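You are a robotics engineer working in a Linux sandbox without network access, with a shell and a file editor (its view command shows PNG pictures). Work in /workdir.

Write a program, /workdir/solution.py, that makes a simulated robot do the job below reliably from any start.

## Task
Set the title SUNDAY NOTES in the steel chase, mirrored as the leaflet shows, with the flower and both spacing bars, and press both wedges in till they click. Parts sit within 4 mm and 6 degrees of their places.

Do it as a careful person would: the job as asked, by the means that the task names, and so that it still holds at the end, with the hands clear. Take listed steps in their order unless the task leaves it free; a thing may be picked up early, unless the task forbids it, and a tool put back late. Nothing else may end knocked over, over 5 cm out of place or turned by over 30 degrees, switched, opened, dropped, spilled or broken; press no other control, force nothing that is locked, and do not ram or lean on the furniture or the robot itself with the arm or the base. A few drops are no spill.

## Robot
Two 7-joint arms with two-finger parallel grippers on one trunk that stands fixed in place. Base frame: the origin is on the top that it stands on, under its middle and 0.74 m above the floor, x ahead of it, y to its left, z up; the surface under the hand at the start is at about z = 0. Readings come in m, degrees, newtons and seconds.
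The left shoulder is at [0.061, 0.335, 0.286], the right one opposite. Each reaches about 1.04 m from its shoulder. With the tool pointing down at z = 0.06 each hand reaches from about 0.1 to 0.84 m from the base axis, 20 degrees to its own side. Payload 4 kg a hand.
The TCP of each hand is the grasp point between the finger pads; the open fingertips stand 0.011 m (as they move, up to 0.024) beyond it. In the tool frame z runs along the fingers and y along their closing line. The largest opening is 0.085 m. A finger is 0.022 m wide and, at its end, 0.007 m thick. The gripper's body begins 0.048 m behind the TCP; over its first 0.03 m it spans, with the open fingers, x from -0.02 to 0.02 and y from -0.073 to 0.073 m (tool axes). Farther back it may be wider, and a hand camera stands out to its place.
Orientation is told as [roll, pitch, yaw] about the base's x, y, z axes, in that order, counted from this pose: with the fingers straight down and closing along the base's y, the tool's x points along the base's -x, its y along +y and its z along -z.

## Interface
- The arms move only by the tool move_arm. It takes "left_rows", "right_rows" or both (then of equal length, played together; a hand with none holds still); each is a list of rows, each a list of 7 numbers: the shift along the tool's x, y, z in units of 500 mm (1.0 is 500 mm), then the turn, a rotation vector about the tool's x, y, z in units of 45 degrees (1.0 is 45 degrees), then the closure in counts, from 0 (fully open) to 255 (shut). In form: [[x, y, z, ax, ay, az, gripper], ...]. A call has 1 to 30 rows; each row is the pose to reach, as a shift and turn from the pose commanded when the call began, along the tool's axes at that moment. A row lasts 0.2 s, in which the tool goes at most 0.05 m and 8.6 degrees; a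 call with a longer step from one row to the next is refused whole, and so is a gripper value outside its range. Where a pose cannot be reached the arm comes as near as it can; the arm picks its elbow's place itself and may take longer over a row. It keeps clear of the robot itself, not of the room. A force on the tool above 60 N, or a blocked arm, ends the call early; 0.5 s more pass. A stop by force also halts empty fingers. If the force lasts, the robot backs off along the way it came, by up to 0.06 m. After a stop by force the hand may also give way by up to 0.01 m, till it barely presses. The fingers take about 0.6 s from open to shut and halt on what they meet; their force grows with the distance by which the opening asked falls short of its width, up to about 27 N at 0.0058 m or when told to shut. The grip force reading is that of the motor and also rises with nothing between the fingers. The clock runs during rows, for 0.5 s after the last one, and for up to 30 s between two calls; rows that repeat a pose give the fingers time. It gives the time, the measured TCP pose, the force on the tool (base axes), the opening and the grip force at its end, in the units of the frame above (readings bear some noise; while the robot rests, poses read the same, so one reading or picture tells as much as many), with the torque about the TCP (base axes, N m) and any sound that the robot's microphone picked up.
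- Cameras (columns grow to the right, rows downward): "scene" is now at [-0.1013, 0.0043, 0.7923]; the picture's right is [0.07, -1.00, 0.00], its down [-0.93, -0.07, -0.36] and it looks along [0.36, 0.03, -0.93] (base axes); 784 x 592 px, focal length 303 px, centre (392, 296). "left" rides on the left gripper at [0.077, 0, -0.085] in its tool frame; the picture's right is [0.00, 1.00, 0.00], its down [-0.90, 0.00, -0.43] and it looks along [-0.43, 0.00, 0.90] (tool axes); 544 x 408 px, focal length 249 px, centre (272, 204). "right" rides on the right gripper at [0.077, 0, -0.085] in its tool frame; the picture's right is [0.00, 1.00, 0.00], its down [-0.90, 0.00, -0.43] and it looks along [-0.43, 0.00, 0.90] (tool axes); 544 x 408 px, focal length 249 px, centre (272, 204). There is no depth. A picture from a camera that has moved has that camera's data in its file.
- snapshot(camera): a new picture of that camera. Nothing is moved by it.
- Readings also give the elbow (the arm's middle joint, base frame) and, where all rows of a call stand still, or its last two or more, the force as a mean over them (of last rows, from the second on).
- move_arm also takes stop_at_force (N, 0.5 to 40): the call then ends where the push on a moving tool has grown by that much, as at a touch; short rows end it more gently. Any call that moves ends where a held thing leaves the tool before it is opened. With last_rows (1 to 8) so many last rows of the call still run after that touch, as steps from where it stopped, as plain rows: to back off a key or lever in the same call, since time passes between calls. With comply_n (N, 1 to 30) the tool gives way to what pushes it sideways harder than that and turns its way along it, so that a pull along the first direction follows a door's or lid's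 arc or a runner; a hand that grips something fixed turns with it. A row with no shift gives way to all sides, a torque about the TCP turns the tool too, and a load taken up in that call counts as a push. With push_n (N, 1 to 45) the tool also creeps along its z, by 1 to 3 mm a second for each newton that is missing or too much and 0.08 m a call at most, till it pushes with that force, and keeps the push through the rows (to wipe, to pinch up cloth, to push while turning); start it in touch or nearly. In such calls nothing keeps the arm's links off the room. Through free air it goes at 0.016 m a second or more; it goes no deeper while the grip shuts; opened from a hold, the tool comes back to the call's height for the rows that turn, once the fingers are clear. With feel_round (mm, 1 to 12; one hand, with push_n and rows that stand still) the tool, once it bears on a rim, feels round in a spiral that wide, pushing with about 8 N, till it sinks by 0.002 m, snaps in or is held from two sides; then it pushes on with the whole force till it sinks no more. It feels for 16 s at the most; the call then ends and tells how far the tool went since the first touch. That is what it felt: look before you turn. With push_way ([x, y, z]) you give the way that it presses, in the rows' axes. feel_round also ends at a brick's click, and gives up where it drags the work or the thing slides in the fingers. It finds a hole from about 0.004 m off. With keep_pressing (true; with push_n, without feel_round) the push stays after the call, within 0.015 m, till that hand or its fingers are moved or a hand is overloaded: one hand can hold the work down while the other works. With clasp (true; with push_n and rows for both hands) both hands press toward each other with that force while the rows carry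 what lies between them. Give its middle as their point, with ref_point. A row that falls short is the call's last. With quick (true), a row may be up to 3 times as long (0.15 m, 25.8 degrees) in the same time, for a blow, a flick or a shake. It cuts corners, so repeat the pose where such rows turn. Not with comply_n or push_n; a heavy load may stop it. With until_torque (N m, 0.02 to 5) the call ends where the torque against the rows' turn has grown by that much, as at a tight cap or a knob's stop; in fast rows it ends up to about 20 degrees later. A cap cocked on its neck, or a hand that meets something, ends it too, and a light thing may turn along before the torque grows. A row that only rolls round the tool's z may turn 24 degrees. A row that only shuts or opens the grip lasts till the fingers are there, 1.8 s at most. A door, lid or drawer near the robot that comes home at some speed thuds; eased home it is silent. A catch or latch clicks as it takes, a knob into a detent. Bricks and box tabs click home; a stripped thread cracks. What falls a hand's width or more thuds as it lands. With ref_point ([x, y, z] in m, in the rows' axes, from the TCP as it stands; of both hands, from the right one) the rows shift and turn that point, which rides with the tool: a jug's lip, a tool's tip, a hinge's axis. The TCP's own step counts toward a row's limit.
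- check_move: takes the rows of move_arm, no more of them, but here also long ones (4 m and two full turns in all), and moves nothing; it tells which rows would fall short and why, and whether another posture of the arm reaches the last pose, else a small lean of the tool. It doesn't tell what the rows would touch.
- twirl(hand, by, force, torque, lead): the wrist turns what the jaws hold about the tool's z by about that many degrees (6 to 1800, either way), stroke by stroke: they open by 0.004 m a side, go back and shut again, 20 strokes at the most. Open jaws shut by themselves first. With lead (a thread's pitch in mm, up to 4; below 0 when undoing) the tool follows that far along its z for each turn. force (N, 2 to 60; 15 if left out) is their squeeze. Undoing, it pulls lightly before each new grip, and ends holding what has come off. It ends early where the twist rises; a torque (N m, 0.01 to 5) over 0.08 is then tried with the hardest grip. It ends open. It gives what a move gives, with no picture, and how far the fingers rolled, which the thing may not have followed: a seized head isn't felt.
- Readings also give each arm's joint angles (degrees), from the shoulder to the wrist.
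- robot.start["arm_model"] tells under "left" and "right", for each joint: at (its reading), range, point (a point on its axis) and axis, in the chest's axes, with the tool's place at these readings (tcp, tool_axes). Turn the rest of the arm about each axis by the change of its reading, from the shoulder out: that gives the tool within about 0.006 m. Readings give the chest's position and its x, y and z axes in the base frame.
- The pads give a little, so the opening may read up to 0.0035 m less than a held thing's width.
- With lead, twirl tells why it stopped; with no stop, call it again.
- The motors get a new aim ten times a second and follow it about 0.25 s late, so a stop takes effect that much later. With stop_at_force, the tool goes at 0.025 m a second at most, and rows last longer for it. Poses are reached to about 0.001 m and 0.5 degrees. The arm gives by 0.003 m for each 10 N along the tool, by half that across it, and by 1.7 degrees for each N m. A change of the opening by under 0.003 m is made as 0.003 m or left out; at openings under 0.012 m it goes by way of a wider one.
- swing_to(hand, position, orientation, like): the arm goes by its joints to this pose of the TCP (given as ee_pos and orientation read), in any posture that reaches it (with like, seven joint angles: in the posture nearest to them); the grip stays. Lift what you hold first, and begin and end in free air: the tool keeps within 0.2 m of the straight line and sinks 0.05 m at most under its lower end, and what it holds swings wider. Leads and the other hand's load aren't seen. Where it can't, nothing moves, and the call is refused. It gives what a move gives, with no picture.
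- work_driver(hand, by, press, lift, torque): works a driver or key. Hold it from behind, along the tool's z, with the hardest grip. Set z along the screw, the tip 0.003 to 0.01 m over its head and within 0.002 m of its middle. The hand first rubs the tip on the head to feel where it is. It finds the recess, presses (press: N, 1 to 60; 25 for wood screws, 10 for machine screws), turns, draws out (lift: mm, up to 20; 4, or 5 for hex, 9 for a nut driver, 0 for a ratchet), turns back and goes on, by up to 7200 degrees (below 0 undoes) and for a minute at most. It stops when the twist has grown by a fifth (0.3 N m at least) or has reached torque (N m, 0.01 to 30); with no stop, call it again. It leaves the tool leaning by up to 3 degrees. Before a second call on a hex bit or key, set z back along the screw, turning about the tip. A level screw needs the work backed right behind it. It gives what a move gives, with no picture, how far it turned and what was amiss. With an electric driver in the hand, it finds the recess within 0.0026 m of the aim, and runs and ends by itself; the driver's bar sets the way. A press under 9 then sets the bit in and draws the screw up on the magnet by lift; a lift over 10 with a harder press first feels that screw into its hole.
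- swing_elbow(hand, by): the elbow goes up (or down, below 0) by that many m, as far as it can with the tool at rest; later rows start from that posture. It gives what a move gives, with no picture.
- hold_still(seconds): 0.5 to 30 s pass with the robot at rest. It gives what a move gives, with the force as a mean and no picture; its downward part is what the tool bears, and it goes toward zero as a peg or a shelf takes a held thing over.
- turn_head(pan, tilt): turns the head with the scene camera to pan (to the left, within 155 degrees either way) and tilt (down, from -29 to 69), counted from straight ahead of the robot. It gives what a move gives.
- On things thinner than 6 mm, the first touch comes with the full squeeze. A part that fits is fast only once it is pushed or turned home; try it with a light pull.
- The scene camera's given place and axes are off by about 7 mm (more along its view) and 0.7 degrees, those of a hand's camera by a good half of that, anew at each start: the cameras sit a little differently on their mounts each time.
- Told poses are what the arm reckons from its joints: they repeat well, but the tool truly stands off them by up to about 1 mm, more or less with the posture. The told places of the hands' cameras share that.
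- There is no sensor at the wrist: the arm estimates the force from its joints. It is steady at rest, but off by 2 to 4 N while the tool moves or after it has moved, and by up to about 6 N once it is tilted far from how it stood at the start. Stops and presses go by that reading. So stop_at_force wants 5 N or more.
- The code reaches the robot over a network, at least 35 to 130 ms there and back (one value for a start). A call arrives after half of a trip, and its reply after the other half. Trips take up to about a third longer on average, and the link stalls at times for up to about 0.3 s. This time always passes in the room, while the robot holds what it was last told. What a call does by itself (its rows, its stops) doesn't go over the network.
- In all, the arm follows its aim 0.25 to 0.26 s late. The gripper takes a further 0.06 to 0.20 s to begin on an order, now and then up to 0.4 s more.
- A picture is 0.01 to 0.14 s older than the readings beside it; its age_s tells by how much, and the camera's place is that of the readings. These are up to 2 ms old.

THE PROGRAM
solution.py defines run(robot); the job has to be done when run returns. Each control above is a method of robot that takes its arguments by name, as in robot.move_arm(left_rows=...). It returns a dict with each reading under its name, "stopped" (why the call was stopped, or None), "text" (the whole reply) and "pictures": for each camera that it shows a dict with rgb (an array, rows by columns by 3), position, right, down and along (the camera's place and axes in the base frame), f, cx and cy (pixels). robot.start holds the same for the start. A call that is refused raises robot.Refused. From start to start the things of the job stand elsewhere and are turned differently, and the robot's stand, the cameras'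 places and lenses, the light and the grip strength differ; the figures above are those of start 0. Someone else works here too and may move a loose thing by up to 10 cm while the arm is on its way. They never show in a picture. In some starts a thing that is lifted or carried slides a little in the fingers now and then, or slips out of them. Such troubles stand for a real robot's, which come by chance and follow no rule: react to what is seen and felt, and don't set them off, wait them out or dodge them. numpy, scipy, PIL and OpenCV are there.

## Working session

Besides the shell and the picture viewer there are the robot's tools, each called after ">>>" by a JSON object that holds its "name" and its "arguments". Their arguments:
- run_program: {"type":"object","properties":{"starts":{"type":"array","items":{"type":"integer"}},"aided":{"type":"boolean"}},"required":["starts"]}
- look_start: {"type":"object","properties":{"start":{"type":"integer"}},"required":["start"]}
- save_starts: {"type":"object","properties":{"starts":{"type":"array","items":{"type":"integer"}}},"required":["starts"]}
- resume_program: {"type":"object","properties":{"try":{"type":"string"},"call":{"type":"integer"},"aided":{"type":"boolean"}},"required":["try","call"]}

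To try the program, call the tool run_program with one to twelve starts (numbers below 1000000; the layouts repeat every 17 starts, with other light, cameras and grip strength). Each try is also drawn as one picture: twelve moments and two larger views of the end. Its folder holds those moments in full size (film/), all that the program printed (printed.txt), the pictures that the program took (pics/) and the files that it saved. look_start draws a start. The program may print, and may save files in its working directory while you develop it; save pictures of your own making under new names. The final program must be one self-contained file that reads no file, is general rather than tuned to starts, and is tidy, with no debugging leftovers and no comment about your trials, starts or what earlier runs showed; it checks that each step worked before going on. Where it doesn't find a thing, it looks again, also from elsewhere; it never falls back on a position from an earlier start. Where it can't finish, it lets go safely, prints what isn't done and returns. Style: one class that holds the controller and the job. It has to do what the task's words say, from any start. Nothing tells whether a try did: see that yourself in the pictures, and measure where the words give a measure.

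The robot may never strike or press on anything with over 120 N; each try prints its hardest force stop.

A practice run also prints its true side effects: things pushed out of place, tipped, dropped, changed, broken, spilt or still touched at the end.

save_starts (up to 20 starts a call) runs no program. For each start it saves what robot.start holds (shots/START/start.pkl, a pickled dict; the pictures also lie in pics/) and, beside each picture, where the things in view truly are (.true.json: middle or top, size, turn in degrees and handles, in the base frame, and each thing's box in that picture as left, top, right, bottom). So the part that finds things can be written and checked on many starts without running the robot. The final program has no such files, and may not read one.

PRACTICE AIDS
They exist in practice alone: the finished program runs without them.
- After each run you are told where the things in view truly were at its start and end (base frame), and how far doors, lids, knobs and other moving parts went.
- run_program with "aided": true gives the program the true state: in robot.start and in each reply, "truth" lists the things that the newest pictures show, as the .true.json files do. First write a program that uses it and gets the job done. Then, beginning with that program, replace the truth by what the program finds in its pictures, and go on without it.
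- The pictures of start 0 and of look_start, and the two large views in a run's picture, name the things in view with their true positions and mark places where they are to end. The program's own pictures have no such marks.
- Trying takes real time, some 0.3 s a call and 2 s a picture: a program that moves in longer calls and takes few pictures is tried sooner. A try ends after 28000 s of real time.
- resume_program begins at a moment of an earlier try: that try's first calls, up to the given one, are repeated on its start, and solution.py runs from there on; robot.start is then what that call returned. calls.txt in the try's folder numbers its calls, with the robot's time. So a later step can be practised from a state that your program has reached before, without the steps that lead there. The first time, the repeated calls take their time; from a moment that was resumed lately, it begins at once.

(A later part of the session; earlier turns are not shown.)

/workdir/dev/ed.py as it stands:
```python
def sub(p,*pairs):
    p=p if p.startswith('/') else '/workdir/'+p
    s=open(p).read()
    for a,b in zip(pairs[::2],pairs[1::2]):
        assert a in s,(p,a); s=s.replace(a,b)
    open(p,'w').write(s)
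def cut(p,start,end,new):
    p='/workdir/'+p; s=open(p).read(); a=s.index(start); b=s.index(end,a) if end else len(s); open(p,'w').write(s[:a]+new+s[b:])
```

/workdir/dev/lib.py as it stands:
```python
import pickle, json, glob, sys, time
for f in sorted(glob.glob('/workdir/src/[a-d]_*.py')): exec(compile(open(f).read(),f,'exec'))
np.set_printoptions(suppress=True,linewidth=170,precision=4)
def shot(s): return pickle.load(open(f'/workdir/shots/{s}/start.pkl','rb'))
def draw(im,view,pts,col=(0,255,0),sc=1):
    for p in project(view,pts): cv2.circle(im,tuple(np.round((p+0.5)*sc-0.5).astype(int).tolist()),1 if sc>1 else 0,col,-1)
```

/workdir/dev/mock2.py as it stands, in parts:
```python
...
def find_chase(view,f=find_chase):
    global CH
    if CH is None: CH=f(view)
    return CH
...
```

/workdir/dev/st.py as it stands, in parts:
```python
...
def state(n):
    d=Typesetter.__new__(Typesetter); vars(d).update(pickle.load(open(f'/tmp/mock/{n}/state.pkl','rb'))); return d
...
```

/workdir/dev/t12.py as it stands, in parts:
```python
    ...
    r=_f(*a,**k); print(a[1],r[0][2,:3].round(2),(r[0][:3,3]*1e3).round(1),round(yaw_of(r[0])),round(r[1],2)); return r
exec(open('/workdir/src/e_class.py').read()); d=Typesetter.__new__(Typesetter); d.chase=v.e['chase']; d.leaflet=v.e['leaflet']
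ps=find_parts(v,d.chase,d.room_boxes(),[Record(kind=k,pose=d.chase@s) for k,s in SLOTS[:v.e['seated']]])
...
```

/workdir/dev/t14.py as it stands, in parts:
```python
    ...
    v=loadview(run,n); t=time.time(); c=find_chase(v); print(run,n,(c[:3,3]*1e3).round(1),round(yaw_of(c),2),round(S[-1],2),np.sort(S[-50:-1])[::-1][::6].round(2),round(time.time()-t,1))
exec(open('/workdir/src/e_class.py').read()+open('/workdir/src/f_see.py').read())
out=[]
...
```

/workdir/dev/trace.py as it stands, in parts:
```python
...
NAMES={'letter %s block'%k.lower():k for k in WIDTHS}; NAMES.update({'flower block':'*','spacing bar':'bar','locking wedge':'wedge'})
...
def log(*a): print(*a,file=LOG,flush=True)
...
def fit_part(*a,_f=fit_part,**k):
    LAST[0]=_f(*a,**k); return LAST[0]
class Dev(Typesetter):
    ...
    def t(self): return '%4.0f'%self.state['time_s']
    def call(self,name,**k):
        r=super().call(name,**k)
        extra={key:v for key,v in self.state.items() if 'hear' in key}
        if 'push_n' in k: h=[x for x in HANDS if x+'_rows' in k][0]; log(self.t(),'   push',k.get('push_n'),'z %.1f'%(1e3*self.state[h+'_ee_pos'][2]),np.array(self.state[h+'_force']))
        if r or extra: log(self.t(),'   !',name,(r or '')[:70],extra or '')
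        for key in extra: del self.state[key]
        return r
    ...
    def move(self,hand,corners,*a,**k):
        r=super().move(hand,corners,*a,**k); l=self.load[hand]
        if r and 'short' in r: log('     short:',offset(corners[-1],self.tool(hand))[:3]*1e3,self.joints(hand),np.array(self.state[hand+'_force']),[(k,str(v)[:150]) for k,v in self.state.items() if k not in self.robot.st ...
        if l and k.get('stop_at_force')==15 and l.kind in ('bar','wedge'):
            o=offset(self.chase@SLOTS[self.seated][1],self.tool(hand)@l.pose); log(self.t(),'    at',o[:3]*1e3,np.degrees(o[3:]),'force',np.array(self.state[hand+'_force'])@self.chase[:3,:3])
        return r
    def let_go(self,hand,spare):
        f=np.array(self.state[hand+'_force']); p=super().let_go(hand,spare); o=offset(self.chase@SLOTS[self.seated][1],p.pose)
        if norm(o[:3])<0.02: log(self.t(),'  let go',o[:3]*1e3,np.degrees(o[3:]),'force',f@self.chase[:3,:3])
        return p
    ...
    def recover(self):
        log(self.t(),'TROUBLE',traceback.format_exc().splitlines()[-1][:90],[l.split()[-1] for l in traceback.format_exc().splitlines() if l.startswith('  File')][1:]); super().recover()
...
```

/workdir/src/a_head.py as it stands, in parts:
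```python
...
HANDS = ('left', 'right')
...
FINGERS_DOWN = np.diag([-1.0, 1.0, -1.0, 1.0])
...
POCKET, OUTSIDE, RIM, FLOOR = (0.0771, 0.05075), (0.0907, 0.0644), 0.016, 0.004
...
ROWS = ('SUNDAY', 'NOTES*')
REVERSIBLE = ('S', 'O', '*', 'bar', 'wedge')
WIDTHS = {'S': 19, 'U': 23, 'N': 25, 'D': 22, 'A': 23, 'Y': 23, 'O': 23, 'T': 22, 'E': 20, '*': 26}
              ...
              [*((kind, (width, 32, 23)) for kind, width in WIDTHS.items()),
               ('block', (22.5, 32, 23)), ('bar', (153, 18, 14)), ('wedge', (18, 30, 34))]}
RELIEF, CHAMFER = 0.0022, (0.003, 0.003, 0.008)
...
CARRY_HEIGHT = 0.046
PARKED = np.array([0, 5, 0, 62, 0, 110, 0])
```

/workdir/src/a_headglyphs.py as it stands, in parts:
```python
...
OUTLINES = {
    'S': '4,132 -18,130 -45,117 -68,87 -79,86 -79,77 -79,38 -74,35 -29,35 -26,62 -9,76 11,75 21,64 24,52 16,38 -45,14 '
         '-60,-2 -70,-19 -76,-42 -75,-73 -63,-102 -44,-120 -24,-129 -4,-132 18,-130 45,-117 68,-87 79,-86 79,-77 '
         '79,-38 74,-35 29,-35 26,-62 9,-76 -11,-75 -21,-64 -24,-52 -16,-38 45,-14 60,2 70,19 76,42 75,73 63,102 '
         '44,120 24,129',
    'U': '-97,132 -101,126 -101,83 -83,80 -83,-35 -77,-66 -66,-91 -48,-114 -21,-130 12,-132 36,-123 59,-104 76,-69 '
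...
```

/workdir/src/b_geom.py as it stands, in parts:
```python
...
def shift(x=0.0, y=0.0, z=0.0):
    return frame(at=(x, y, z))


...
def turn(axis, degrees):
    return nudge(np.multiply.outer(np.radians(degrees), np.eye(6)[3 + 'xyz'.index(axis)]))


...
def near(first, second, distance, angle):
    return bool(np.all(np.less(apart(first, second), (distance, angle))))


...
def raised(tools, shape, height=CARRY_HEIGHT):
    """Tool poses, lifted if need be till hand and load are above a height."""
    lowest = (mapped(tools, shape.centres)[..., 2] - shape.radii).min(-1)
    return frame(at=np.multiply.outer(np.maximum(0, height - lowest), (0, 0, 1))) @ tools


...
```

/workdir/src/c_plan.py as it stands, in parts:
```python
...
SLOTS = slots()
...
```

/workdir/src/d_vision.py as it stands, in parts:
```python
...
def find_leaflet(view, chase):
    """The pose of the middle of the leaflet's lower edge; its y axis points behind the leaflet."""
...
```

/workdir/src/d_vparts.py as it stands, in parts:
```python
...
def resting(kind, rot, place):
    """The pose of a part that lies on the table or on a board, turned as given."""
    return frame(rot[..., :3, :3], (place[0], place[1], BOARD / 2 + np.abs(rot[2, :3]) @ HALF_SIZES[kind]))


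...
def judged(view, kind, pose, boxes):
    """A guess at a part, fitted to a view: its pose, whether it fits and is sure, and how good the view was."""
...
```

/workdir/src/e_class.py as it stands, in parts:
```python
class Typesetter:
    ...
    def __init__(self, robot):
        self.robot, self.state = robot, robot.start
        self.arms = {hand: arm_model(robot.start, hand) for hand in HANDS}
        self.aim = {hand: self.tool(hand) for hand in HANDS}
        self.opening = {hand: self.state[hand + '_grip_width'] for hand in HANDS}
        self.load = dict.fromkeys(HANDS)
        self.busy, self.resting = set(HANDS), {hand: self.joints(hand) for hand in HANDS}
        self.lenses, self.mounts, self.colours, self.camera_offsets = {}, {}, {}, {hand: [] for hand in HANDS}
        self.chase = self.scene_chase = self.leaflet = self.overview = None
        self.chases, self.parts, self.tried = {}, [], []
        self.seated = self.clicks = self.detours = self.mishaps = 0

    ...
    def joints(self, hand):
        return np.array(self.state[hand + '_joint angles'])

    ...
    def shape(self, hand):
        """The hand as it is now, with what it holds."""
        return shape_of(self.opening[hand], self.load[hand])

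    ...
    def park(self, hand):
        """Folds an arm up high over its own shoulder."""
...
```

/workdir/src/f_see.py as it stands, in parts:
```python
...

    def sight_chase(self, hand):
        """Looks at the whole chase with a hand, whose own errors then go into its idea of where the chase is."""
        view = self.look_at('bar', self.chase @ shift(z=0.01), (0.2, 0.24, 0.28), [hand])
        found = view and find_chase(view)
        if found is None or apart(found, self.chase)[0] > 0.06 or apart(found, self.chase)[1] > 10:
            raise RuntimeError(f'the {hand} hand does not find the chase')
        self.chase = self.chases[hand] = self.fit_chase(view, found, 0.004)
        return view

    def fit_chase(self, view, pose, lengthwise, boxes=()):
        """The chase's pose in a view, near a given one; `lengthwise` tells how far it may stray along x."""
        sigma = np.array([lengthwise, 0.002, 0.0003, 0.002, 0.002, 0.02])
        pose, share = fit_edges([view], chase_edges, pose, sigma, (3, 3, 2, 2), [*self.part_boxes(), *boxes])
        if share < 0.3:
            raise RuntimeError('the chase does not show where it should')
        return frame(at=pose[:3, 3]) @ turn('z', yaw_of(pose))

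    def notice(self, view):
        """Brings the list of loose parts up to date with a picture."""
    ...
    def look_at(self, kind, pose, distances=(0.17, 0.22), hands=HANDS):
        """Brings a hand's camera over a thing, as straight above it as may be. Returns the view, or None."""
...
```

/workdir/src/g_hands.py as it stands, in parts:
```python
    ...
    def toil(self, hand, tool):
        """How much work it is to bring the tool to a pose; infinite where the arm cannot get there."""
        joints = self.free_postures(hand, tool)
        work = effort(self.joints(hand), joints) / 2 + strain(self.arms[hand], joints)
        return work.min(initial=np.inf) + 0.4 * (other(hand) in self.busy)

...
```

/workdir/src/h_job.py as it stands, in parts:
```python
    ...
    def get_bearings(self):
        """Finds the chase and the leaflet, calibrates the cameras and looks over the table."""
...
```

```bash
cd /workdir && cat src/g_hands.py && cat src/h_job.py src/z_run.py && cat dev/build.py dev/trace.py dev/ed.py dev/sum.sh
```

```text
    # ------------------------------------------------------------ choosing grasps

    def toil(self, hand, tool):
        """How much work it is to bring the tool to a pose; infinite where the arm cannot get there."""
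        joints = self.free_postures(hand, tool)
        work = effort(self.joints(hand), joints) / 2 + strain(self.arms[hand], joints)
        return work.min(initial=np.inf) + 0.4 * (other(hand) in self.busy)

    def holds(self, part, pose, grasps):
        """The grasps with which a hand can take a part that lies at a pose, the best first."""
        pose = grounded(part.kind, pose)
        poses = [pose, pose @ turn('z', 180)] if part.kind in REVERSIBLE and pose[2, 2] > 0.7 else [pose]
        choices = []
        for pose, grasp, hand in product(poses, grasps, HANDS):
            tool = pose @ grasp.pose
            toil = self.toil(hand, tool)
            if toil == np.inf or not len(self.free_postures(hand, tool @ HOVER)):
                continue
            way = np.array([tool, tool @ shift(z=-0.015), tool @ HOVER])
            spare = next((spare for spare in (0.016, 0.008)
                          if self.hand_gap(hand, way, shape_of(grasp.width + spare), part).min() > 0.0002), None)
            standoff = spare and next((step for step in STANDOFFS if len(self.free_postures(hand, tool @ step))
                                       and self.hand_gap(hand, tool @ step, shape_of(0.05)) > 0.008), None)
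            if standoff is not None:
                tries = sum(hand == used and near(tool, aim, 0.015, 20) for used, aim in self.tried)
                choices.append(Record(hand=hand, pose=pose, grasp=grasp, opening=grasp.width + spare, standoff=standoff,
                                      load=Record(kind=part.kind, width=grasp.width, pose=squared(inv(grasp.pose))),
                                      cost=grasp.cost + toil + (spare < 0.01) + tries ** 2, spots=None))
        return sorted(choices, key=lambda hold: hold.cost)

    def can_put(self, hand, part, width, tools):
        return all(len(self.free_postures(hand, tool)) for tool in (tools[0], tools[-1])) \
            and self.hand_gap(hand, np.array(tools), shape_of(width + 0.004), part).min() > 0

    def setting_holds(self, part, pose):
        """The holds with which a part can go straight into the next slot of its kind."""
        kind, slot = next((entry for entry in SLOTS[self.seated:] if entry[0] == part.kind), SLOTS[0])
        way = self.chase @ slot @ np.array(way_in(kind))[[0, -1]]
        choices = [hold for hold in self.holds(part, pose, setting_grasps(kind, slot)) if hold.hand in self.chases
                   and self.can_put(hold.hand, part, hold.grasp.width, way @ hold.grasp.pose)]
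        for hold in choices:
            hold.targets = [way @ hold.grasp.pose]
            hold.cost += self.toil(hold.hand, hold.targets[0][0]) / 2
        return sorted(choices, key=lambda hold: hold.cost)

    def shifting_holds(self, part, pose, roll, wanted=lambda pose: True):
        """The holds with which a part can be moved, or rolled by a quarter turn, to wanted poses on free spots."""
        spots = self.free_spots(part.kind, part)
        grasps = (rolling_grasps if roll else moving_grasps)(part.kind, pose)
        for hold in self.holds(part, pose, grasps)[:24]:
            hold.rest = hold.grasp.box @ turn('y', -90 * roll)
            places = self.places_for(hold.hand, hold.load, hold.rest, hold.pose @ hold.grasp.pose, spots, part)
            hold.spots = list(islice((place for place in places if not near(place, pose, 0.04, 25) and wanted(place)), 3))
            hold.targets = [[shift(z=0.025) @ tool, tool] for tool in (spot @ hold.grasp.pose for spot in hold.spots)]
            if hold.spots:
                yield hold

    def free_spots(self, kind, skip=None):
        """Poses on the table or on a board with room for a part and a hand around them, and how awkward each is."""
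        size = HALF_SIZES[kind] * (1, 1, 0) if kind == 'bar' else np.array([0.017, 0.017, 0])
        choices = grid(np.arange(-0.42, 0.43, 0.035), np.arange(-0.245, 0.18, 0.035), [0], np.arange(0, 360, 30))
        spots = self.chase @ frame(at=choices[:, :3]) @ turn('z', choices[:, 3])
        points = mapped(spots, grid(np.linspace(-1, 1, 5), (-1, 1), [0]) * (size + (0.012, 0.012, 0)))
        blue = sample(tone(self.overview, 'blue'), project(self.overview, points))
        table, board = (np.abs(blue) < 0.13).mean(1), ((blue > 0.2) & (blue < 0.6)).mean(1)
        spots[:, 2, 3] += BOARD * (board > table)
        boxes = [*self.part_boxes(skip), *self.rim_boxes(), (self.chase, (*POCKET, RIM), 0)]
        tall = gap(points, 0, [*self.trunk_boxes(), *self.room_boxes()])
        room = np.minimum(gap(points, 0, boxes), tall - 0.05)
        reach = np.array([norm(spots[:, :2, 3] - arm.points[1, :2], axis=1) for arm in self.arms.values()])
        awkward = np.maximum(0, np.abs(reach - 0.47) - 0.1)
        costs = norm(choices[:, :2], axis=1) + 4 * awkward.min(0) + awkward.max(0) - 4 * np.minimum(room, 0.04) \
            - 2 * np.minimum(tall, 0.15) + 0.05 * board
        fine = visible(self.overview, points).all(1) & (np.minimum(table, board) < 0.1) & (room > 0.012)
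        return Record(poses=spots[fine], costs=costs[fine])

    def places_for(self, hand, load, rest, start, spots, skip=None):
        """Poses on free spots, with the part's frame `rest` level, at which a hand can leave its load."""
        poses = spots.poses @ shift(z=np.abs(rest[:3, 2]) @ HALF_SIZES[load.kind]) @ inv(rest)
        tools = poses @ inv(load.pose)
        wrists = norm(tools[:, :3, 3] - WRIST_LENGTH * tools[:, :3, 2] - self.arms[hand].points[1], axis=1)
        distances, angles = apart(start, tools)
        costs = spots.costs + distances / 3 + angles / 600 + 3 * np.maximum(0, np.abs(wrists - 0.52) - 0.12)
        fine = (poses[index] for index in np.argsort(costs)[:300] if self.can_put(
            hand, skip, load.width + 0.012, [shift(z=0.025) @ tools[index], tools[index] @ HOVER, tools[index]]))
        return islice(fine, 30)

    def leads_on(self, part, hold, joints):
        """Whether a tool path leads from a grasp, made in a given posture, to one of the hold's targets."""
        tool, shape = hold.pose @ hold.grasp.pose, shape_of(0, hold.load)
        return any(any(self.routes(hold.hand, joints, [tool, *target], shape, part)) for target in hold.targets)

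    def handy(self, part, pose):
        """Whether a part that lay at a pose could be set, or else rolled, from there without lifting it high."""
        if pose[2, 2] > 0.7 and part.kind == 'block':
            return True
        holds = self.setting_holds(part, pose) if pose[2, 2] > 0.7 else self.shifting_holds(part, pose, True)
        for hold in islice(holds, 3):
            joints = self.free_postures(hold.hand, hold.pose @ hold.grasp.pose)
            if self.leads_on(part, hold, joints[strain(self.arms[hold.hand], joints).argmin()]):
                return True
        return False

    # ------------------------------------------------------------ taking and putting down

    def approach(self, part, holds, low):
        """Brings a hand near a part for the first of some holds to which there is a way, and returns that hold.

        If the part is to stay low, the arm takes a posture from which it can carry it along a tool path.
        """
        for hold in islice(holds, 8):
            tool, self.opening[hold.hand] = hold.pose @ hold.grasp.pose, hold.opening
            suits = partial(self.leads_on, part, hold) if low else None
            if self.travel(hold.hand, tool @ hold.standoff, [tool @ HOVER, tool], suits):
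                self.tried.append((hold.hand, tool))
                return hold
        return None

    def take(self, part, hold):
        """Measures a part in two pictures, grips it and lifts it. Tells if it lay as planned for."""
        hand, kind, grasp = hold.hand, part.kind, hold.grasp
        views, before = [self.view(hand)], part.pose
        self.notice(views[0])
        twins = (part.pose, part.pose @ turn('z', 180))[:1 + (kind in REVERSIBLE or kind == 'block')]
        pose = min(twins, key=lambda twin: apart(hold.pose, twin)[1])
        if part.kind != kind or not any(part is known for known in self.parts) or apart(hold.pose, pose)[1] > 15:
            return False
        boxes = [*self.part_boxes(part), *self.rim_boxes()]
        starts = grid(*[(0, -0.003, 0.003)] * 2, [0]) if part.pose is before else [(0, 0, 0)]
        pose = fit_part(views, kind, pose, looseness(pose, 0.002, 0.05), boxes, starts)[0]
        self.go(hand, [levelled(kind, pose) @ grasp.pose @ HOVER])
        views.append(self.view(hand))
        pose = fit_part(views, kind, pose, looseness(pose, 0.004, 0.15), boxes)[0]
        pose, share = fit_part(views, kind, levelled(kind, pose), looseness(pose, 0.004, 1e-4), boxes)
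        part.sure, part.quality = False, 0
        if share < 0.5:
            return False
        part.pose = pose = grounded(kind, pose, -0.001)
        tool = pose @ grasp.pose
        self.go(hand, [tool @ shift(z=-0.03)])
        self.go(hand, [tool], step=0.005, stop_at_force=12)
        self.set_opening(hand, 0)
        self.load[hand] = Record(kind=kind, width=grasp.width, pose=squared(inv(self.tool(hand)) @ pose))
        self.parts = [known for known in self.parts if known is not part]
        self.check_grip(hand)
        self.go(hand, [shift(z=0.015) @ self.aim[hand]], step=0.008)
        self.check_grip(hand)
        return True

    def holding(self, hand):
        return -0.0055 < self.state[hand + '_grip_width'] - self.load[hand].width < 0.0045

    def check_grip(self, hand):
        if not self.holding(hand):
            raise RuntimeError(f'the {self.load[hand].kind} is not in the {hand} hand')

    def let_go(self, hand, spare):
        """Opens the fingers and draws them back. The part counts as a loose one that lies where it was left."""
        load, self.load[hand] = self.load[hand], None
        part = Record(kind=load.kind, pose=self.tool(hand) @ load.pose, sure=False, quality=0, looks=0)
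        self.parts.append(part)
        self.set_opening(hand, load.width + spare)
        self.move(hand, [self.aim[hand] @ shift(z=-0.02)], step=0.01)
        return part

    def put_aside(self, hand, rest, planned=()):
        """Puts the load down with its frame `rest` level, at one of some planned poses or else on any free spot."""
        load = self.load[hand]
        poses = [*planned, *islice(self.places_for(hand, load, rest, self.aim[hand], self.free_spots(load.kind)), 8)]
        for go_to, pose in product((self.sweep_to, self.swing_over), poses):
            tool = pose @ inv(load.pose)
            if self.can_put(hand, None, load.width + 0.012, [tool]) and go_to(hand, shift(z=0.025) @ tool, [tool]):
                self.check_grip(hand)
                self.go(hand, [shift(z=0.008) @ tool])
                self.move(hand, [shift(z=-0.001) @ tool], step=0.002, stop_at_force=8)
                self.check_grip(hand)
                part = self.let_go(hand, 0.016)
                part.pose, part.sure = pose, load.kind != 'block'
                return
        raise RuntimeError(f'no room to put the {load.kind} down')

    # ------------------------------------------------------------ setting

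    def seated_parts(self):
        return [Record(kind=kind, pose=self.chase @ slot) for kind, slot in SLOTS[:self.seated]]

    def measure_load(self, hand, view):
        """Finds how the part lies in the fingers now."""
        load = self.load[hand]
        pose, grip = view.tool @ load.pose, shift(*(inv(load.pose) @ shift(z=0.018))[:3, 3])
        if load.kind == 'bar':
            sigma, starts = np.array([0.0005, 0.0007, 0.0003, 0.005, 0.02, 0.005]), [(0, 0, 0)]
        else:
            sigma = np.array([0.003, 0.0007, 0.001, 0.01, 0.1, 0.01])
            starts = grid((0, -0.003, 0.003), [0], (0, -0.004)) @ pose[:3, :3].T
        pose, share = fit_part([view], load.kind, pose, sigma, (), starts, grip)
        if share < 0.45:
            raise RuntimeError(f'the {load.kind} has shifted in the hand')
        load.pose = inv(view.tool) @ pose

    def set_part(self, hand):
        """Carries the load into the next slot, and looks whether it sits there."""
        kind, slot = SLOTS[self.seated]
        load, way = self.load[hand], np.array(way_in(kind))
        tools = self.chase @ slot @ way @ inv(load.pose)
        if not self.travel(hand, tools[0], tools[-1:]):
            raise RuntimeError(f'no way to the slot of the {kind}')
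        self.check_grip(hand)
        view = self.view(hand)
        self.measure_load(hand, view)
        self.chase = self.fit_chase(view, self.chases[hand], 0.0002, [(view.tool @ load.pose, HALF_SIZES[kind], 0.001)])
        tools = self.chase @ slot @ way @ inv(load.pose)
        self.go(hand, tools[1:2])
        for tool in tools[2:]:
            stopped = self.move(hand, [tool], step=0.003, stop_at_force=15)
            if stopped and apart(tool, self.tool(hand))[0] > (0.009 if kind == 'wedge' else 0.003):
                raise RuntimeError(stopped)
        self.check_grip(hand)
        part = self.let_go(hand, 0.005)
        clicked = kind == 'wedge' and self.press_wedge(hand, slot)
        self.move(hand, [tools[0] @ shift(z=-0.012)])
        if not (clicked if kind == 'wedge' else self.sits(self.view(hand), kind, slot)):
            raise RuntimeError(f'the {kind} does not sit in its place')
        self.parts = [known for known in self.parts if known is not part]
        self.seated, self.detours = self.seated + 1, 0

    def press_wedge(self, hand, slot):
        """Presses a wedge down with the shut fingers, harder and harder. Tells if it clicked."""
        top = self.chase @ slot @ shift(z=HALF_SIZES['wedge'][2])
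        tool = frame(self.aim[hand][:3, :3], top[:3, 3]) @ shift(z=-tip_reach(0.012))
        self.go(hand, [shift(z=0.025) @ tool])
        self.set_opening(hand, 0)
        self.move(hand, [shift(z=-0.002) @ tool], step=0.002, stop_at_force=8)
        for force in (16, 24, 32, 40):
            if force > 16 and self.clicks > self.seated - len(SLOTS) + 2:
                break
            down = (-self.aim[hand][2, :3]).tolist()
            self.call('move_arm', **self.rows(hand, [self.aim[hand]] * 6), push_n=force, push_way=down)
        self.aim[hand] = self.tool(hand)
        self.move(hand, [shift(z=0.025) @ tool], step=0.01)
        return self.clicks > self.seated - len(SLOTS) + 2

    def sits(self, view, kind, slot):
        """Whether a view shows a part in its slot."""
        seat = self.chase @ slot
        boxes = [(part.pose, HALF_SIZES[part.kind], 0) for part in self.seated_parts()] + self.rim_boxes()
        pose, share = fit_part([view], kind, seat, looseness(seat, 0.0005 if kind == 'bar' else 0.002, 0.03), boxes)
        return share > 0.5 and near(seat, pose, 0.0032, 5) and (kind == 'bar' or sign_match(view, kind, pose) > 0.6)

    # ------------------------------------------------------------ the job

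    def choose(self, kind):
        """A loose part of a kind, or a block that lies so that its sign does not show."""
        for _ in chain([None], self.searches()):
            while True:
                sure = [part for part in self.parts if part.sure and part.kind == kind]
                vague = [part for part in self.parts if not part.sure and part.looks < 3
                         and colour_of(part.kind) == colour_of(kind)]
                if sure:
                    return min(sure, key=lambda part: (not face_up(part), apart(self.chase, part.pose)[0]))
                if not vague:
                    break
                here = next((self.aim[hand] for hand in self.busy), self.chase)
                self.examine(min(vague, key=lambda part: (part.looks, part.kind != kind, apart(here, part.pose)[0])))
            for part in self.parts:
                if part.sure and part.kind == 'block' and kind in OUTLINES:
                    return part
        raise RuntimeError(f'the {kind} is nowhere to be seen')

    def searches(self):
        yield self.survey()
        yield from self.comb()

    def options(self, part, due):
        """Lists of holds for a part, the best first, each with whether the part is to stay low on its way.

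        A part that is due is set, and one that is not face up is rolled; else it goes to a handier spot first.
        """
        verdicts = {}

        def handy(pose):
            key = tuple(np.round(pose[:3], 3).ravel() + 0.0)
            if key not in verdicts:
                verdicts[key] = self.handy(part, pose)
            return verdicts[key]

        def onward():
            if face_up(part):
                return self.setting_holds(part, part.pose) if due else []
            return self.shifting_holds(part, part.pose, True, handy)

        yield onward(), True
        if self.detours < 2 or not due:
            yield self.shifting_holds(part, part.pose, False, handy), True
        yield onward(), False
        yield self.shifting_holds(part, part.pose, False, handy), False
        if not face_up(part):
            yield self.shifting_holds(part, part.pose, True), False
        yield self.shifting_holds(part, part.pose, False), False

    def advance(self):
        """Does the next thing that has to be done: clears the chase, or brings the next part nearer to its slot."""
        kind = SLOTS[self.seated][0]
        bed = [(self.chase, (*OUTSIDE, 1), 0)]
        strays = [part for part in self.parts if gap(corners_of(part.kind, part.pose), 0, bed) < 0.008
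                  and (part.sure or part.looks < 3)]
        part = strays[0] if strays else self.choose(kind)
        if not part.sure or (part.quality < CLOSE_LOOK and not face_up(part) and part.looks < 2):
            return self.examine(part)
        for holds, low in self.options(part, part.kind == kind and len(strays) < 2):
            hold = self.approach(part, holds, low)
            if hold:
                break
        else:
            raise RuntimeError(f'no hand can take the {part.kind}')
        if not self.take(part, hold):
            return None
        if hold.spots is None:
            return self.set_part(hold.hand)
        self.detours += not strays and np.array_equal(hold.rest, hold.grasp.box)
        return self.put_aside(hold.hand, hold.rest, hold.spots)

    def recover(self):
        """After a mishap: gets the hand clear and empty, and notes where a lost part may lie."""
        for hand in self.busy:
            self.aim[hand], load = self.tool(hand), self.load[hand]
            if load and not self.holding(hand):
                pose = resting(load.kind, np.eye(4), (self.aim[hand] @ load.pose)[:3, 3])
                self.parts.append(Record(kind=load.kind, pose=pose, sure=False, quality=0, looks=0))
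                self.load[hand] = None
                self.set_opening(hand, load.width + 0.008)
            self.move(hand, [raised(self.aim[hand], self.shape(hand))], step=0.015)
            if self.load[hand]:
                up = (self.aim[hand] @ load.pose @ QUARTER_TURNS)[:, 2, 2]
                self.put_aside(hand, QUARTER_TURNS[up.argmax()])

    def get_bearings(self):
        """Finds the chase and the leaflet, calibrates the cameras and looks over the table."""
        pictures = self.robot.start['pictures']
        view = self.view('scene', pictures['scene'])
        self.chase = find_chase(view)
        self.leaflet = find_leaflet(view, self.chase)[0]
        for hand in HANDS:
            self.view(hand, pictures[hand])
        for hand in HANDS:
            self.park(hand)
        self.overview = self.view('scene')
        self.chase = self.scene_chase = find_chase(self.overview)
        self.leaflet = find_leaflet(self.overview, self.chase)[0]
        hands = sorted(HANDS, key=lambda hand: -self.toil(hand, self.chase @ shift(z=0.1) @ FINGERS_DOWN))
        views = [self.sight_chase(hand) for hand in hands]
        correction = self.chase @ inv(self.scene_chase)
        self.leaflet, self.overview.pose = correction @ self.leaflet, correction @ self.overview.pose
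        for view in (self.overview, *views):
            self.notice(view)

    def work(self):
        self.get_bearings()
        for _ in range(70):
            if self.seated == len(SLOTS) or self.mishaps > 12:
                break
            try:
                self.advance()
            except (RuntimeError, self.robot.Refused) as trouble:
                print('Trouble:', trouble)
                self.mishaps += 1
                self.recover()
        for hand in HANDS:
            self.park(hand)


def run(robot):
    Typesetter(robot).work()
import sys, glob
# build.py [dev tail files...]: final build without arguments
s=''.join(open(f).read() for f in sorted(glob.glob('/workdir/src/[a-y]_*.py')))
if len(sys.argv)>1:
    for f in sys.argv[1:]: s+='\n\n'+open(f).read()
else: s+=open('/workdir/src/z_run.py').read()
compile(s,'solution.py','exec')
open('/workdir/solution.py','w').write(s); print(len(s.splitlines()),'lines')
import pickle, time, traceback, os
np.set_printoptions(suppress=True,linewidth=200,precision=1)
NAMES={'letter %s block'%k.lower():k for k in WIDTHS}; NAMES.update({'flower block':'*','spacing bar':'bar','locking wedge':'wedge'})
LOG=open('trace.txt','w')
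def log(*a): print(*a,file=LOG,flush=True)
LAST=[0]
def fit_part(*a,_f=fit_part,**k):
    LAST[0]=_f(*a,**k); return LAST[0]
class Dev(Typesetter):
    n=0; views=[]
    def t(self): return '%4.0f'%self.state['time_s']
    def call(self,name,**k):
        r=super().call(name,**k)
        extra={key:v for key,v in self.state.items() if 'hear' in key}
        if 'push_n' in k: h=[x for x in HANDS if x+'_rows' in k][0]; log(self.t(),'   push',k.get('push_n'),'z %.1f'%(1e3*self.state[h+'_ee_pos'][2]),np.array(self.state[h+'_force']))
        if r or extra: log(self.t(),'   !',name,(r or '')[:70],extra or '')
        for key in extra: del self.state[key]
        return r
    def view(self,camera,picture=None):
        v=super().view(camera,picture)
        if picture is None: self.n+=1; picture=self.state['pictures'][camera]
        v.n=self.n
        pickle.dump(dict(pic=picture,pose=v.pose,tool=getattr(v,'tool',None),cover=v.cover,colour=self.colours[camera],chase=self.chase,leaflet=self.leaflet,seated=self.seated,parts=self.parts,load=self.load,camera=camera),open('v%03d.pkl'%self.n,'wb'))
        return v
    def rel(self,pose): return (inv(self.chase)@pose)[:3,3]*1e3
    def notice(self,view):
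        super().notice(view); log(self.t(),'  v%d:'%view.n,' '.join(p.kind+('' if p.sure else '?') for p in self.parts))
    def examine(self,part):
        log(self.t(),'examine',part.kind,self.rel(part.pose),part.looks); super().examine(part)
    def swing(self,hand,stops):
        t=self.state['time_s']; super().swing(hand,stops); log(self.t(),'  swing','LOADED' if self.load[hand] else '',hand,'%.0f s'%(self.state['time_s']-t))
    def take(self,part,hold):
        g=hold.pose@hold.grasp.pose
        log(self.t(),'take',part.kind,hold.hand,self.rel(part.pose),'SET' if hold.spots is None else 'MOVE' if np.array_equal(hold.rest,hold.grasp.box) else 'ROLL','lean %.0f cost %.1f'%(np.degrees(np.arccos(min(1,-g[2,2]))),hold.cost))
        r=super().take(part,hold)
        log(self.t(),'  taken',r,'v%d'%self.n,part.pose[:3,3]*1e3,'tilt %.1f'%np.degrees(np.arccos(min(1,np.abs(part.pose[2,:3]).max()))),'width %.1f'%(1e3*self.state[hold.hand+'_grip_width'])); return r
    def put_aside(self,hand,*a):
        super().put_aside(hand,*a); log(self.t(),'  put aside',self.rel(self.parts[-1].pose))
    def measure_load(self,hand,view):
        a=self.load[hand].pose; super().measure_load(hand,view); o=offset(a,self.load[hand].pose); log(self.t(),'  v%d load moved'%view.n,o[:3]*1e3,np.degrees(o[3:]))
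    def fit_chase(self,view,pose,*b):
        r=super().fit_chase(view,pose,*b); o=offset(pose,r); log(self.t(),'  v%d chase'%view.n,o[:3]*1e3,'%.2f'%np.degrees(o[5])); return r
    def move(self,hand,corners,*a,**k):
        r=super().move(hand,corners,*a,**k); l=self.load[hand]
        if r and 'short' in r: log('     short:',offset(corners[-1],self.tool(hand))[:3]*1e3,self.joints(hand),np.array(self.state[hand+'_force']),[(k,str(v)[:150]) for k,v in self.state.items() if k not in self.robot.start and not any(w in k for w in ('taken','allow','mean','stopped in'))])
        if l and k.get('stop_at_force')==15 and l.kind in ('bar','wedge'):
            o=offset(self.chase@SLOTS[self.seated][1],self.tool(hand)@l.pose); log(self.t(),'    at',o[:3]*1e3,np.degrees(o[3:]),'force',np.array(self.state[hand+'_force'])@self.chase[:3,:3])
        return r
    def let_go(self,hand,spare):
        f=np.array(self.state[hand+'_force']); p=super().let_go(hand,spare); o=offset(self.chase@SLOTS[self.seated][1],p.pose)
        if norm(o[:3])<0.02: log(self.t(),'  let go',o[:3]*1e3,np.degrees(o[3:]),'force',f@self.chase[:3,:3])
        return p
    def sits(self,view,kind,slot):
        r=super().sits(view,kind,slot); p,s=LAST[0]; o=offset(self.chase@slot,p); log(self.t(),'  v%d sits'%view.n,kind,r,o[:3]*1e3,np.degrees(o[3:]),round(s,2),'%.2f'%sign_match(view,kind,p) if kind in OUTLINES else ''); return r
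    def recover(self):
        log(self.t(),'TROUBLE',traceback.format_exc().splitlines()[-1][:90],[l.split()[-1] for l in traceback.format_exc().splitlines() if l.startswith('  File')][1:]); super().recover()
def run(robot):
    d=Dev(robot)
    try: d.work()
    except Exception: log(traceback.format_exc()); print(traceback.format_exc()[-600:])
    T=robot.snapshot(camera='scene').get('truth') or []; E=[]
    for k,s in SLOTS[:d.seated]:
        P=d.chase@s; c=[t for t in T if NAMES.get(t['name'])==k]
        if c:
            t=min(c,key=lambda t:norm(t['centre']-P[:3,3])); sym=180 if k in REVERSIBLE else 360
            E.append((1e3*norm(t['centre']-P[:3,3]),abs((t['yaw']-yaw_of(P)+sym/2)%sym-sym/2),t['tilt']))
    print('truth of',len(E),'worst mm/yaw/tilt',np.max(E,0) if E else '','clicks',d.clicks)
    print('seated',d.seated,'time',d.t(),'pictures',d.n,'cpu %.0f'%time.process_time())
def sub(p,*pairs):
    p=p if p.startswith('/') else '/workdir/'+p
    s=open(p).read()
    for a,b in zip(pairs[::2],pairs[1::2]):
        assert a in s,(p,a); s=s.replace(a,b)
    open(p,'w').write(s)
def cut(p,start,end,new):
    p='/workdir/'+p; s=open(p).read(); a=s.index(start); b=s.index(end,a) if end else len(s); open(p,'w').write(s[:a]+new+s[b:])
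#!/bin/bash
# compact story of a run: dev/sum.sh runs/NNN_startS [all]
for r in "$@"; do echo "== $r"; grep -E 'TROUBLE|short:|LOADED|taken False|False \[|Error|!' $r/trace.txt | grep -v "heard': 'snap" | sed 's/RuntimeError: //; s/; the comm.*\[/ [/; s/stopped in row [0-9]* //' | cut -c1-${W:-170} | head -${N:-12}; done
```

```bash
cd /workdir && cat > /tmp/e1.py <<'EOF'
exec(open('/workdir/dev/ed.py').read())
sub('src/a_head.py',
"""               ('block', (22.5, 32, 23)), ('bar', (153, 18, 14)), ('wedge', (18, 30, 34))]}""",
"""               ('block', (22.5, 32, 23)), ('bar', (153, 18, 14)), ('wedge', (18, 30, 34)), ('chase', (220, 170, 16))]}""")
cut('src/f_see.py','    def sight_chase','    def fit_chase','''    def scan(self, picture=None):
        """Finds the chase and the leaflet with the head's camera, which turns to either side if need be."""
        pan, tilt = self.state['head pan, tilt']
        for aside in (0, 0, 30, -30):
            if aside:
                self.call('turn_head', pan=pan + aside, tilt=tilt - 10)
            self.overview, picture = self.view('scene', picture), None
            chase = find_chase(self.overview)
            if chase is not None:
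                leaflet, share = find_leaflet(self.overview, chase)
                self.chase = self.scene_chase = chase
                self.leaflet = leaflet if share > 0.3 or self.leaflet is None else self.leaflet
                return True
        return False

    def sight_chase(self, hand):
        """Looks at the whole chase with a hand, whose own errors then go into its idea of where the chase is."""
        for distances in ((0.22, 0.26, 0.3), (0.28, 0.34), (0.2,)):
            view = self.look_at('chase', self.chase @ shift(z=RIM / 2), distances, [hand])
            found = view and find_chase(view)
            if found is not None and near(found, self.chase, 0.06, 10):
                self.chase = self.chases[hand] = self.fit_chase(view, found, 0.004)
                return view
        return None

''')
sub('src/h_job.py',
"""        pose, share = fit_part([view], load.kind, pose, sigma, (), starts, grip)
        if share < 0.45:
            raise RuntimeError(f'the {load.kind} has shifted in the hand')
        load.pose = inv(view.tool) @ pose
""",
"""        pose, share = fit_part([view], load.kind, pose, sigma, (), starts, grip)
        flipped = pose @ turn('x', 180)
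        if load.kind == 'wedge' and fit_part([view], 'wedge', flipped, sigma, (), starts)[1] > share + 0.1:
            load.pose = inv(view.tool) @ flipped
            raise RuntimeError('the wedge is upside down')
        if share < 0.45:
            raise RuntimeError(f'the {load.kind} has shifted in the hand')
        load.pose = inv(view.tool) @ pose
""")
cut('src/h_job.py','    def get_bearings',None,'''    def get_bearings(self):
        """Finds the chase and the leaflet, calibrates the cameras and looks over the table."""
        pictures = self.robot.start['pictures']
        if not self.scan(pictures['scene']):
            for hand in HANDS:
                self.move(hand, [shift(-0.1, -0.1 * self.arms[hand].side, 0.05) @ self.aim[hand]], stop_at_force=15)
                self.resting[hand] = self.joints(hand)
            if not self.scan():
                raise RuntimeError('the chase is nowhere to be seen')
        for hand in HANDS:
            self.view(hand, pictures[hand])
        for hand in HANDS:
            self.park(hand)
        self.scan()
        hands = sorted(HANDS, key=lambda hand: -self.toil(hand, self.chase @ shift(z=0.1) @ FINGERS_DOWN))
        views = [view for view in map(self.sight_chase, hands) if view]
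        if not views:
            raise RuntimeError('neither hand finds the chase')
        correction = self.chase @ inv(self.scene_chase)
        self.leaflet, self.overview.pose = correction @ self.leaflet, correction @ self.overview.pose
        for view in (self.overview, *views):
            self.notice(view)

    def attempt(self, step, *arguments):
        """Runs a step and tells if it went well."""
        try:
            step(*arguments)
            return True
        except (RuntimeError, self.robot.Refused) as trouble:
            print('Trouble:', trouble)
            self.mishaps += 1
            return False

    def inspect(self):
        """Looks over the chase once more, and notes the blocks that do not show in their places."""
        self.astray = [index for index, (kind, _) in enumerate(SLOTS[:self.seated]) if kind in OUTLINES]
        for distances in ((0.18, 0.22), (0.25,)):
            view = self.astray and self.look_at('bar', self.chase @ shift(z=RIM), distances, list(self.chases))
            if view:
                self.chase = self.fit_chase(view, self.chase, 0.002)
                self.astray = [index for index in self.astray
                               if not judged(view, SLOTS[index][0], self.chase @ SLOTS[index][1], ()).fits]

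    def wind_up(self, hand):
        """Leaves an arm empty and clear of the work."""
        if self.load[hand]:
            self.move(hand, [shift(z=-self.aim[hand][2, 3]) @ self.aim[hand]], step=0.005, stop_at_force=8)
            self.let_go(hand, 0.016)
        if self.chase is not None and not self.attempt(self.park, hand):
            self.move(hand, [raised(self.aim[hand], self.shape(hand), 0.12)], stop_at_force=15)

    def work(self):
        if self.attempt(self.get_bearings):
            for _ in range(MOST_STEPS):
                if self.seated < len(SLOTS) and self.mishaps < MOST_MISHAPS and not self.attempt(self.advance):
                    while not self.attempt(self.recover) and self.mishaps < MOST_MISHAPS:
                        continue
            if not any(self.load.values()):
                self.attempt(self.inspect)
        for hand in sorted(HANDS, key=lambda hand: not self.load[hand]):
            self.attempt(self.wind_up, hand)
        undone = [NAMES.get(kind, kind) for index, (kind, _) in enumerate(SLOTS)
                  if index >= self.seated or index in self.astray]
        print('Not set: ' + ', '.join(undone) if undone else 'The title is set, and both wedges have clicked.')
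''')
sub('src/a_head.py',"REVERSIBLE = (","NAMES = {'*': 'flower', 'bar': 'spacing bar'}\nREVERSIBLE = (","PARKED = np","MOST_STEPS, MOST_MISHAPS = 90, 16\nPARKED = np")
sub('src/e_class.py',"self.chases, self.parts, self.tried = {}, [], []","self.chases, self.parts, self.tried, self.astray = {}, [], [], []")
sub('dev/trace.py',"NAMES","TN")
sub('dev/trace.py',"""    def recover(self):
        log(self.t(),'TROUBLE',traceback.format_exc().splitlines()[-1][:90],[l.split()[-1] for l in traceback.format_exc().splitlines() if l.startswith('  File')][1:]); super().recover()
""","""    def attempt(self,step,*a):
        def s(*a):
            try: step(*a)
            except (RuntimeError,self.robot.Refused):
                log(self.t(),'TROUBLE',traceback.format_exc().splitlines()[-1][:90],[l.split()[-1] for l in traceback.format_exc().splitlines() if l.startswith('  File')][1:]); raise
        return super().attempt(s,*a)
""")
EOF
python /tmp/e1.py && python dev/build.py dev/trace.py && cat dev/mockall.sh && sed -n 1,200p dev/mock*.py | head -120; python - <<'EOF'
import pickle
s=pickle.load(open('/workdir/shots/0/start.pkl','rb')); print([k for k in s])
EOF
```

```text
1752 lines
#!/bin/bash
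printf '%s\n' "$@" | OMP_NUM_THREADS=1 OPENBLAS_NUM_THREADS=1 xargs -P 2 -I{} sh -c 'timeout ${T:-200} python /workdir/dev/mock2.py {} || echo start {} TIMEOUT'
# kinematic stand-in for the robot: python dev/mock.py start...  (runs solution.py)
import sys, pickle, json, runpy, time, numpy as np
G=runpy.run_path('/workdir/solution.py'); globals().update({k:v for k,v in G.items() if not k.startswith('__')})
class Mock:
    class Refused(Exception): pass
    def __init__(s,n):
        s.n=n; s.start=pickle.load(open(f'/workdir/shots/{n}/start.pkl','rb'))
        s.start['truth']=json.load(open(f'/workdir/shots/{n}/pics/000_scene.true.json'))['things']
        s.arm={h:arm_model(s.start,h) for h in HANDS}
        for a in s.arm.values(): a.limits=a.limits-np.outer(LIMIT_MARGIN,(1,-1))
        s.q={h:np.array(s.start[h+'_joint angles']) for h in HANDS}; s.w={h:0.0853 for h in HANDS}; s.t=0; s.calls=0
    def reply(s,**kw):
        s.calls+=1; r=dict(stopped=None,text='',time_s=s.t,truth=s.start['truth'],pictures={})
        for h in HANDS:
            T=forward(s.arm[h],s.q[h])[0]
            r[h+'_ee_pos']=T[:3,3].tolist(); r[h+'_orientation']=Rotation.from_matrix((T@FINGERS_DOWN)[:3,:3]).as_euler('xyz',degrees=True).tolist()
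            r[h+'_joint angles']=s.q[h].tolist(); r[h+'_grip_width']=s.w[h]; r[h+'_force']=[0,0,0]
        return {**r,**kw}
    def sim(s,h,rows):
        T=forward(s.arm[h],s.q[h])[0]; P=np.array([T,*(T@nudge(np.array(rows)[:,:6]*([.5]*3+[np.pi/4]*3)))])
        c,f=track(s.arm[h],s.q[h],between(P[:-1],P[1:],4).reshape(1,-1,4,4)); return c[0,-1],f[0]
    def move_arm(s,**kw):
        for h in HANDS:
            if h+'_rows' in kw:
                rows=kw[h+'_rows']; assert len(rows)<=30
                s.q[h],f=s.sim(h,rows); s.t+=0.2*len(rows)+0.6; s.w[h]=0.0853*(1-rows[-1][6]/255)
                if not f: print('MOCK: path fails',h,np.round(s.q[h]))
        return s.reply()
    def check_move(s,**kw):
        return {'text':'mock',**{h+' hand would fall short':1 for h in HANDS if h+'_rows' in kw and not s.sim(h,kw[h+'_rows'])[1]}}
    def swing_to(s,hand,position,orientation,like):
        s.t+=np.abs(s.q[hand]-like).max()/20+0.8; s.q[hand]=np.array(like); return s.reply()
    def turn_head(s,**kw): return s.reply()
    def hold_still(s,**kw): return s.reply()
    def snapshot(s,camera):
        p=dict(s.start['pictures'][camera])
        if camera!='scene':
            C=forward(s.arm[camera],s.q[camera])[0]@CAMERA_MOUNT; p.update(position=C[:3,3],right=C[:3,0],down=C[:3,1],along=C[:3,2])
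        return s.reply(pictures={camera:p})
if __name__=='__main__':
    import os; os.makedirs('/tmp/mock',exist_ok=True); os.chdir('/tmp/mock')
    for n in sys.argv[1:]:
        m=Mock(int(n)); t=time.time(); G['run'](m); print('start',n,'sim %.0f s, %d calls, cpu %.0f s'%(m.t,m.calls,time.time()-t))
# planner test with oracle vision: python dev/mock2.py start...   (uses src/*.py + dev/trace.py)
import sys, os, glob
src=''.join(open(f).read() for f in sorted(glob.glob('/workdir/src/[a-y]_*.py')))
exec(compile(src,'solution.py','exec'))
m=open('/workdir/dev/mock.py').read(); exec(m[m.index('class Mock'):m.index("if __name__")])
import pickle, json, time
VERBOSE=os.environ.get('V')
def world(n):
    from collections import Counter
    need=Counter(k for k,_ in SLOTS); W=[]
    for s in range(n%17,57,17):
        for f in sorted(glob.glob(f'/workdir/shots/{s}/pics/*.true.json'))[::-1]:
            for t in json.load(open(f))['things']:
                if t['name'] not in NAMES: continue
                k=NAMES[t['name']]; P=shift(*t['centre'])@turn('z',t['yaw'])@turn('y',90 if t['tilt']>60 else 0)@turn('x',t['tilt'] if t['tilt']<60 else 0)
                if need[k]>0 and all(norm(w.pose[:3,3]-P[:3,3])>0.02 for w in W): W.append(Record(kind=k,pose=P)); need[k]-=1
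    return W
def find_parts(view,chase,boxes,known=()):
    out=[]
    for w in WORLD:
        if any(norm(k.pose[:3,3]-w.pose[:3,3])<0.008 for k in known): continue
        sight=view.pose[:3,3]-w.pose[:3,3]; scale=view.f/norm(sight)
        if visible(view,corners_of(w.kind,w.pose),boxes).mean()<0.5 or unit(sight)[2]<0.4: continue
        q=scale*unit(sight)[2]**2 if scale>LEAST_SCALE else 0; sure=q>0 and in_sight(view,w.kind,w.pose,boxes)>0.85; k=w.kind
        if k in OUTLINES and w.pose[2,2]<0.7: k='block'; sure&=q>CLOSE_LOOK
        elif k in OUTLINES and not sure: k='block'
        out.append(Record(kind=k,pose=w.pose.copy(),sure=sure,quality=q))
    return out
def fit_part(views,kind,pose,*a):
    return pose,1.0
def find_chase(view,f=find_chase):
    global CH
    if CH is None: CH=f(view)
    return CH
os.makedirs('/tmp/mock',exist_ok=True)
for n in map(int,sys.argv[1:]):
    os.makedirs(f'/tmp/mock/{n}',exist_ok=True); os.chdir(f'/tmp/mock/{n}')
    exec(open('/workdir/dev/trace.py').read().replace("pickle.dump(","(lambda *a:0)(").replace("open('v%03d.pkl'%self.n,'wb')","0")); WORLD=world(n); CH=None
    class Oracle(Dev):
        def fit_chase(s,view,pose,*a): return pose
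        def advance(s):
            pickle.dump({k:v for k,v in vars(s).items() if k not in('robot','held')},open('state.pkl','wb')); super().advance()
        def recover(s):
            super().recover(); s.mishaps+=6
        def measure_load(s,*a): pass
        def sits(s,*a): return True
        def holding(s,h): return True
        def press_wedge(s,*a): return True
        def take(s,part,hold):
            r=super().take(part,hold)
            if r:
                s.held=min(WORLD,key=lambda w:norm(w.pose[:3,3]-part.pose[:3,3])); WORLD[:]=[w for w in WORLD if w is not s.held]; s.rel0=inv(part.pose)@s.held.pose
            return r
        def let_go(s,hand,spare):
            p=super().let_go(hand,spare); s.held.pose=grounded(s.held.kind,p.pose@s.rel0); WORLD.append(s.held); return p
    from collections import Counter
    print=lambda *a,_p=__builtins__.print,**k: None if a[0]=='Trouble:' else _p(*a,**k)
    missing=Counter(k for k,_ in SLOTS)-Counter(w.kind for w in WORLD)
    for i,k in enumerate(missing): WORLD.append(Record(kind=k,pose=shift(0.16,0.0-0.06*i,0.0115)))
    r=Mock(n); d=Oracle(r); t=time.time()
    try: d.work()
    except Exception: log(traceback.format_exc()); print(traceback.format_exc()[-400:])
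    T=open('trace.txt').read()
    print('start',n,'seated',d.seated,'sim %.0f s, %d calls, %d pics, cpu %.0f s'%(r.t,r.calls,d.n,time.time()-t),'aside',T.count('put aside'),'swings',T.count('swing'),'loaded',T.count('LOADED'),'trouble',T.count('TROUBLE'),dict(missing) or '',flush=True)
['stopped', 'text', 'time_s', 'left_ee_pos', 'left_orientation', 'left_force', 'left_torque', 'left_grip_width', 'left_gripper_force', 'left_joint angles', 'left_elbow', 'right_ee_pos', 'right_orientation', 'right_force', 'right_torque', 'right_grip_width', 'right_gripper_force', 'right_joint angles', 'right_elbow', 'chest position', 'chest axes', 'head pan, tilt', 'pictures', 'arm_model']
```

```bash
cd /workdir && cat dev/t14.py; cat dev/replay.py; ls shots | tr '\n' ' '; ls runs | tr '\n' ' '
```

```text
exec(open('/workdir/dev/replay.py').read())
S=[]
_f=fit_edges
def fit_edges(*a,**k):
    r=_f(*a,**k); S.append(r[1]); return r
for run,n in [(117,2),(17,2),(16,2),(16,9),(15,2),(14,2)]:
    v=loadview(run,n); t=time.time(); c=find_chase(v); print(run,n,(c[:3,3]*1e3).round(1),round(yaw_of(c),2),round(S[-1],2),np.sort(S[-50:-1])[::-1][::6].round(2),round(time.time()-t,1))
exec(open('/workdir/src/e_class.py').read()+open('/workdir/src/f_see.py').read())
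out=[]
for s in range(57):
    st=shot(s); d=Typesetter(Record(start=st)); v=d.view('scene',st['pictures']['scene']); c=find_chase(v); out.append((s%17,*(c[:2,3]*1e3).round(),round(yaw_of(c)),round(S[-1],2)) if c is not None else (s%17,'None',S[-1]))
out.sort(key=lambda o:o[0])
for l in range(17): print(l,' '.join(str(np.array(o[1:])) for o in out if o[0]==l))
exec(open('/workdir/dev/lib.py').read())
def loadview(run,n):
    run,_,st=str(run).partition(':'); f=glob.glob(f'/workdir/runs/{int(run):03d}_start{st or "*"}/v{n:03d}.pkl')[0]; e=pickle.load(open(f,'rb'))
    v=make_view(e['pic']); v.pose=e['pose']; v.tool=e['tool']; v.cover=e['cover']; v.logs=v.logs-e['colour']; v.e=e; return v
def overlay(v,items=(),chase=None,sc=1):
    im=cv2.resize(v.e['pic']['rgb'][...,::-1].copy(),None,fx=sc,fy=sc,interpolation=cv2.INTER_CUBIC)
    for kind,pose in items:
        for n,p,w in part_edges(kind)(v,pose):
            q=mapped(pose,p); s=visible(v,q); draw(im,v,q[s],(0,255,0),sc); draw(im,v,q[~s],(255,0,255),sc)
    if chase is not None:
        for n,p,w in chase_edges(v,chase): draw(im,v,mapped(chase,p),(0,255,255),sc)
    return im
def crop(v,items,at,half=45,sc=4):
    c=project(v,np.array([at]))[0]; im=overlay(v,items,None,sc); return cv2.getRectSubPix(im,(2*half*sc,2*half*sc),tuple((c*sc).tolist()))
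def tile(ims,cols,out='/workdir/dev/m1.png'):
    H=max(i.shape[0] for i in ims); W=max(i.shape[1] for i in ims); ims=[cv2.copyMakeBorder(i,0,H-i.shape[0],0,W-i.shape[1],0) for i in ims]
    ims+=[ims[0]*0]*(-len(ims)%cols); cv2.imwrite(out,np.vstack([np.hstack(ims[i:i+cols]) for i in range(0,len(ims),cols)]))
if __name__=='__main__' and sys.argv[0].endswith('replay.py'):
    run=sys.argv[1]; ims=[]
    for n in sys.argv[2:]:
        v=loadview(run,int(n)); items=[(p.kind,p.pose) for p in v.e['parts']]
        l=v.e['load'].get(v.e['camera'])
        if l: items.append((l.kind,v.tool@l.pose))
        im=overlay(v,items,v.e['chase']); cv2.putText(im,'v'+n,(3,14),0,0.5,(0,255,255)); ims.append(im)
    tile(ims,min(3,len(ims)))
0 1 10 11 12 13 14 15 16 17 18 19 2 20 21 22 23 24 25 26 27 28 29 3 30 31 32 33 34 35 36 37 38 39 4 40 41 42 43 44 45 46 47 48 49 5 50 51 52 53 54 55 56 6 7 8 9 002_start1 003_start16 004_start10 007_start10 008_start9 009_start9 010_start12 010_start9 011_start12 011_start9 012_start0 012_start11 013_start9 014_start9 015_start9 016_start9 017_start9 018_start9 019_start0 019_start2 019_start4 019_start5 117_start12 118_start12 
```

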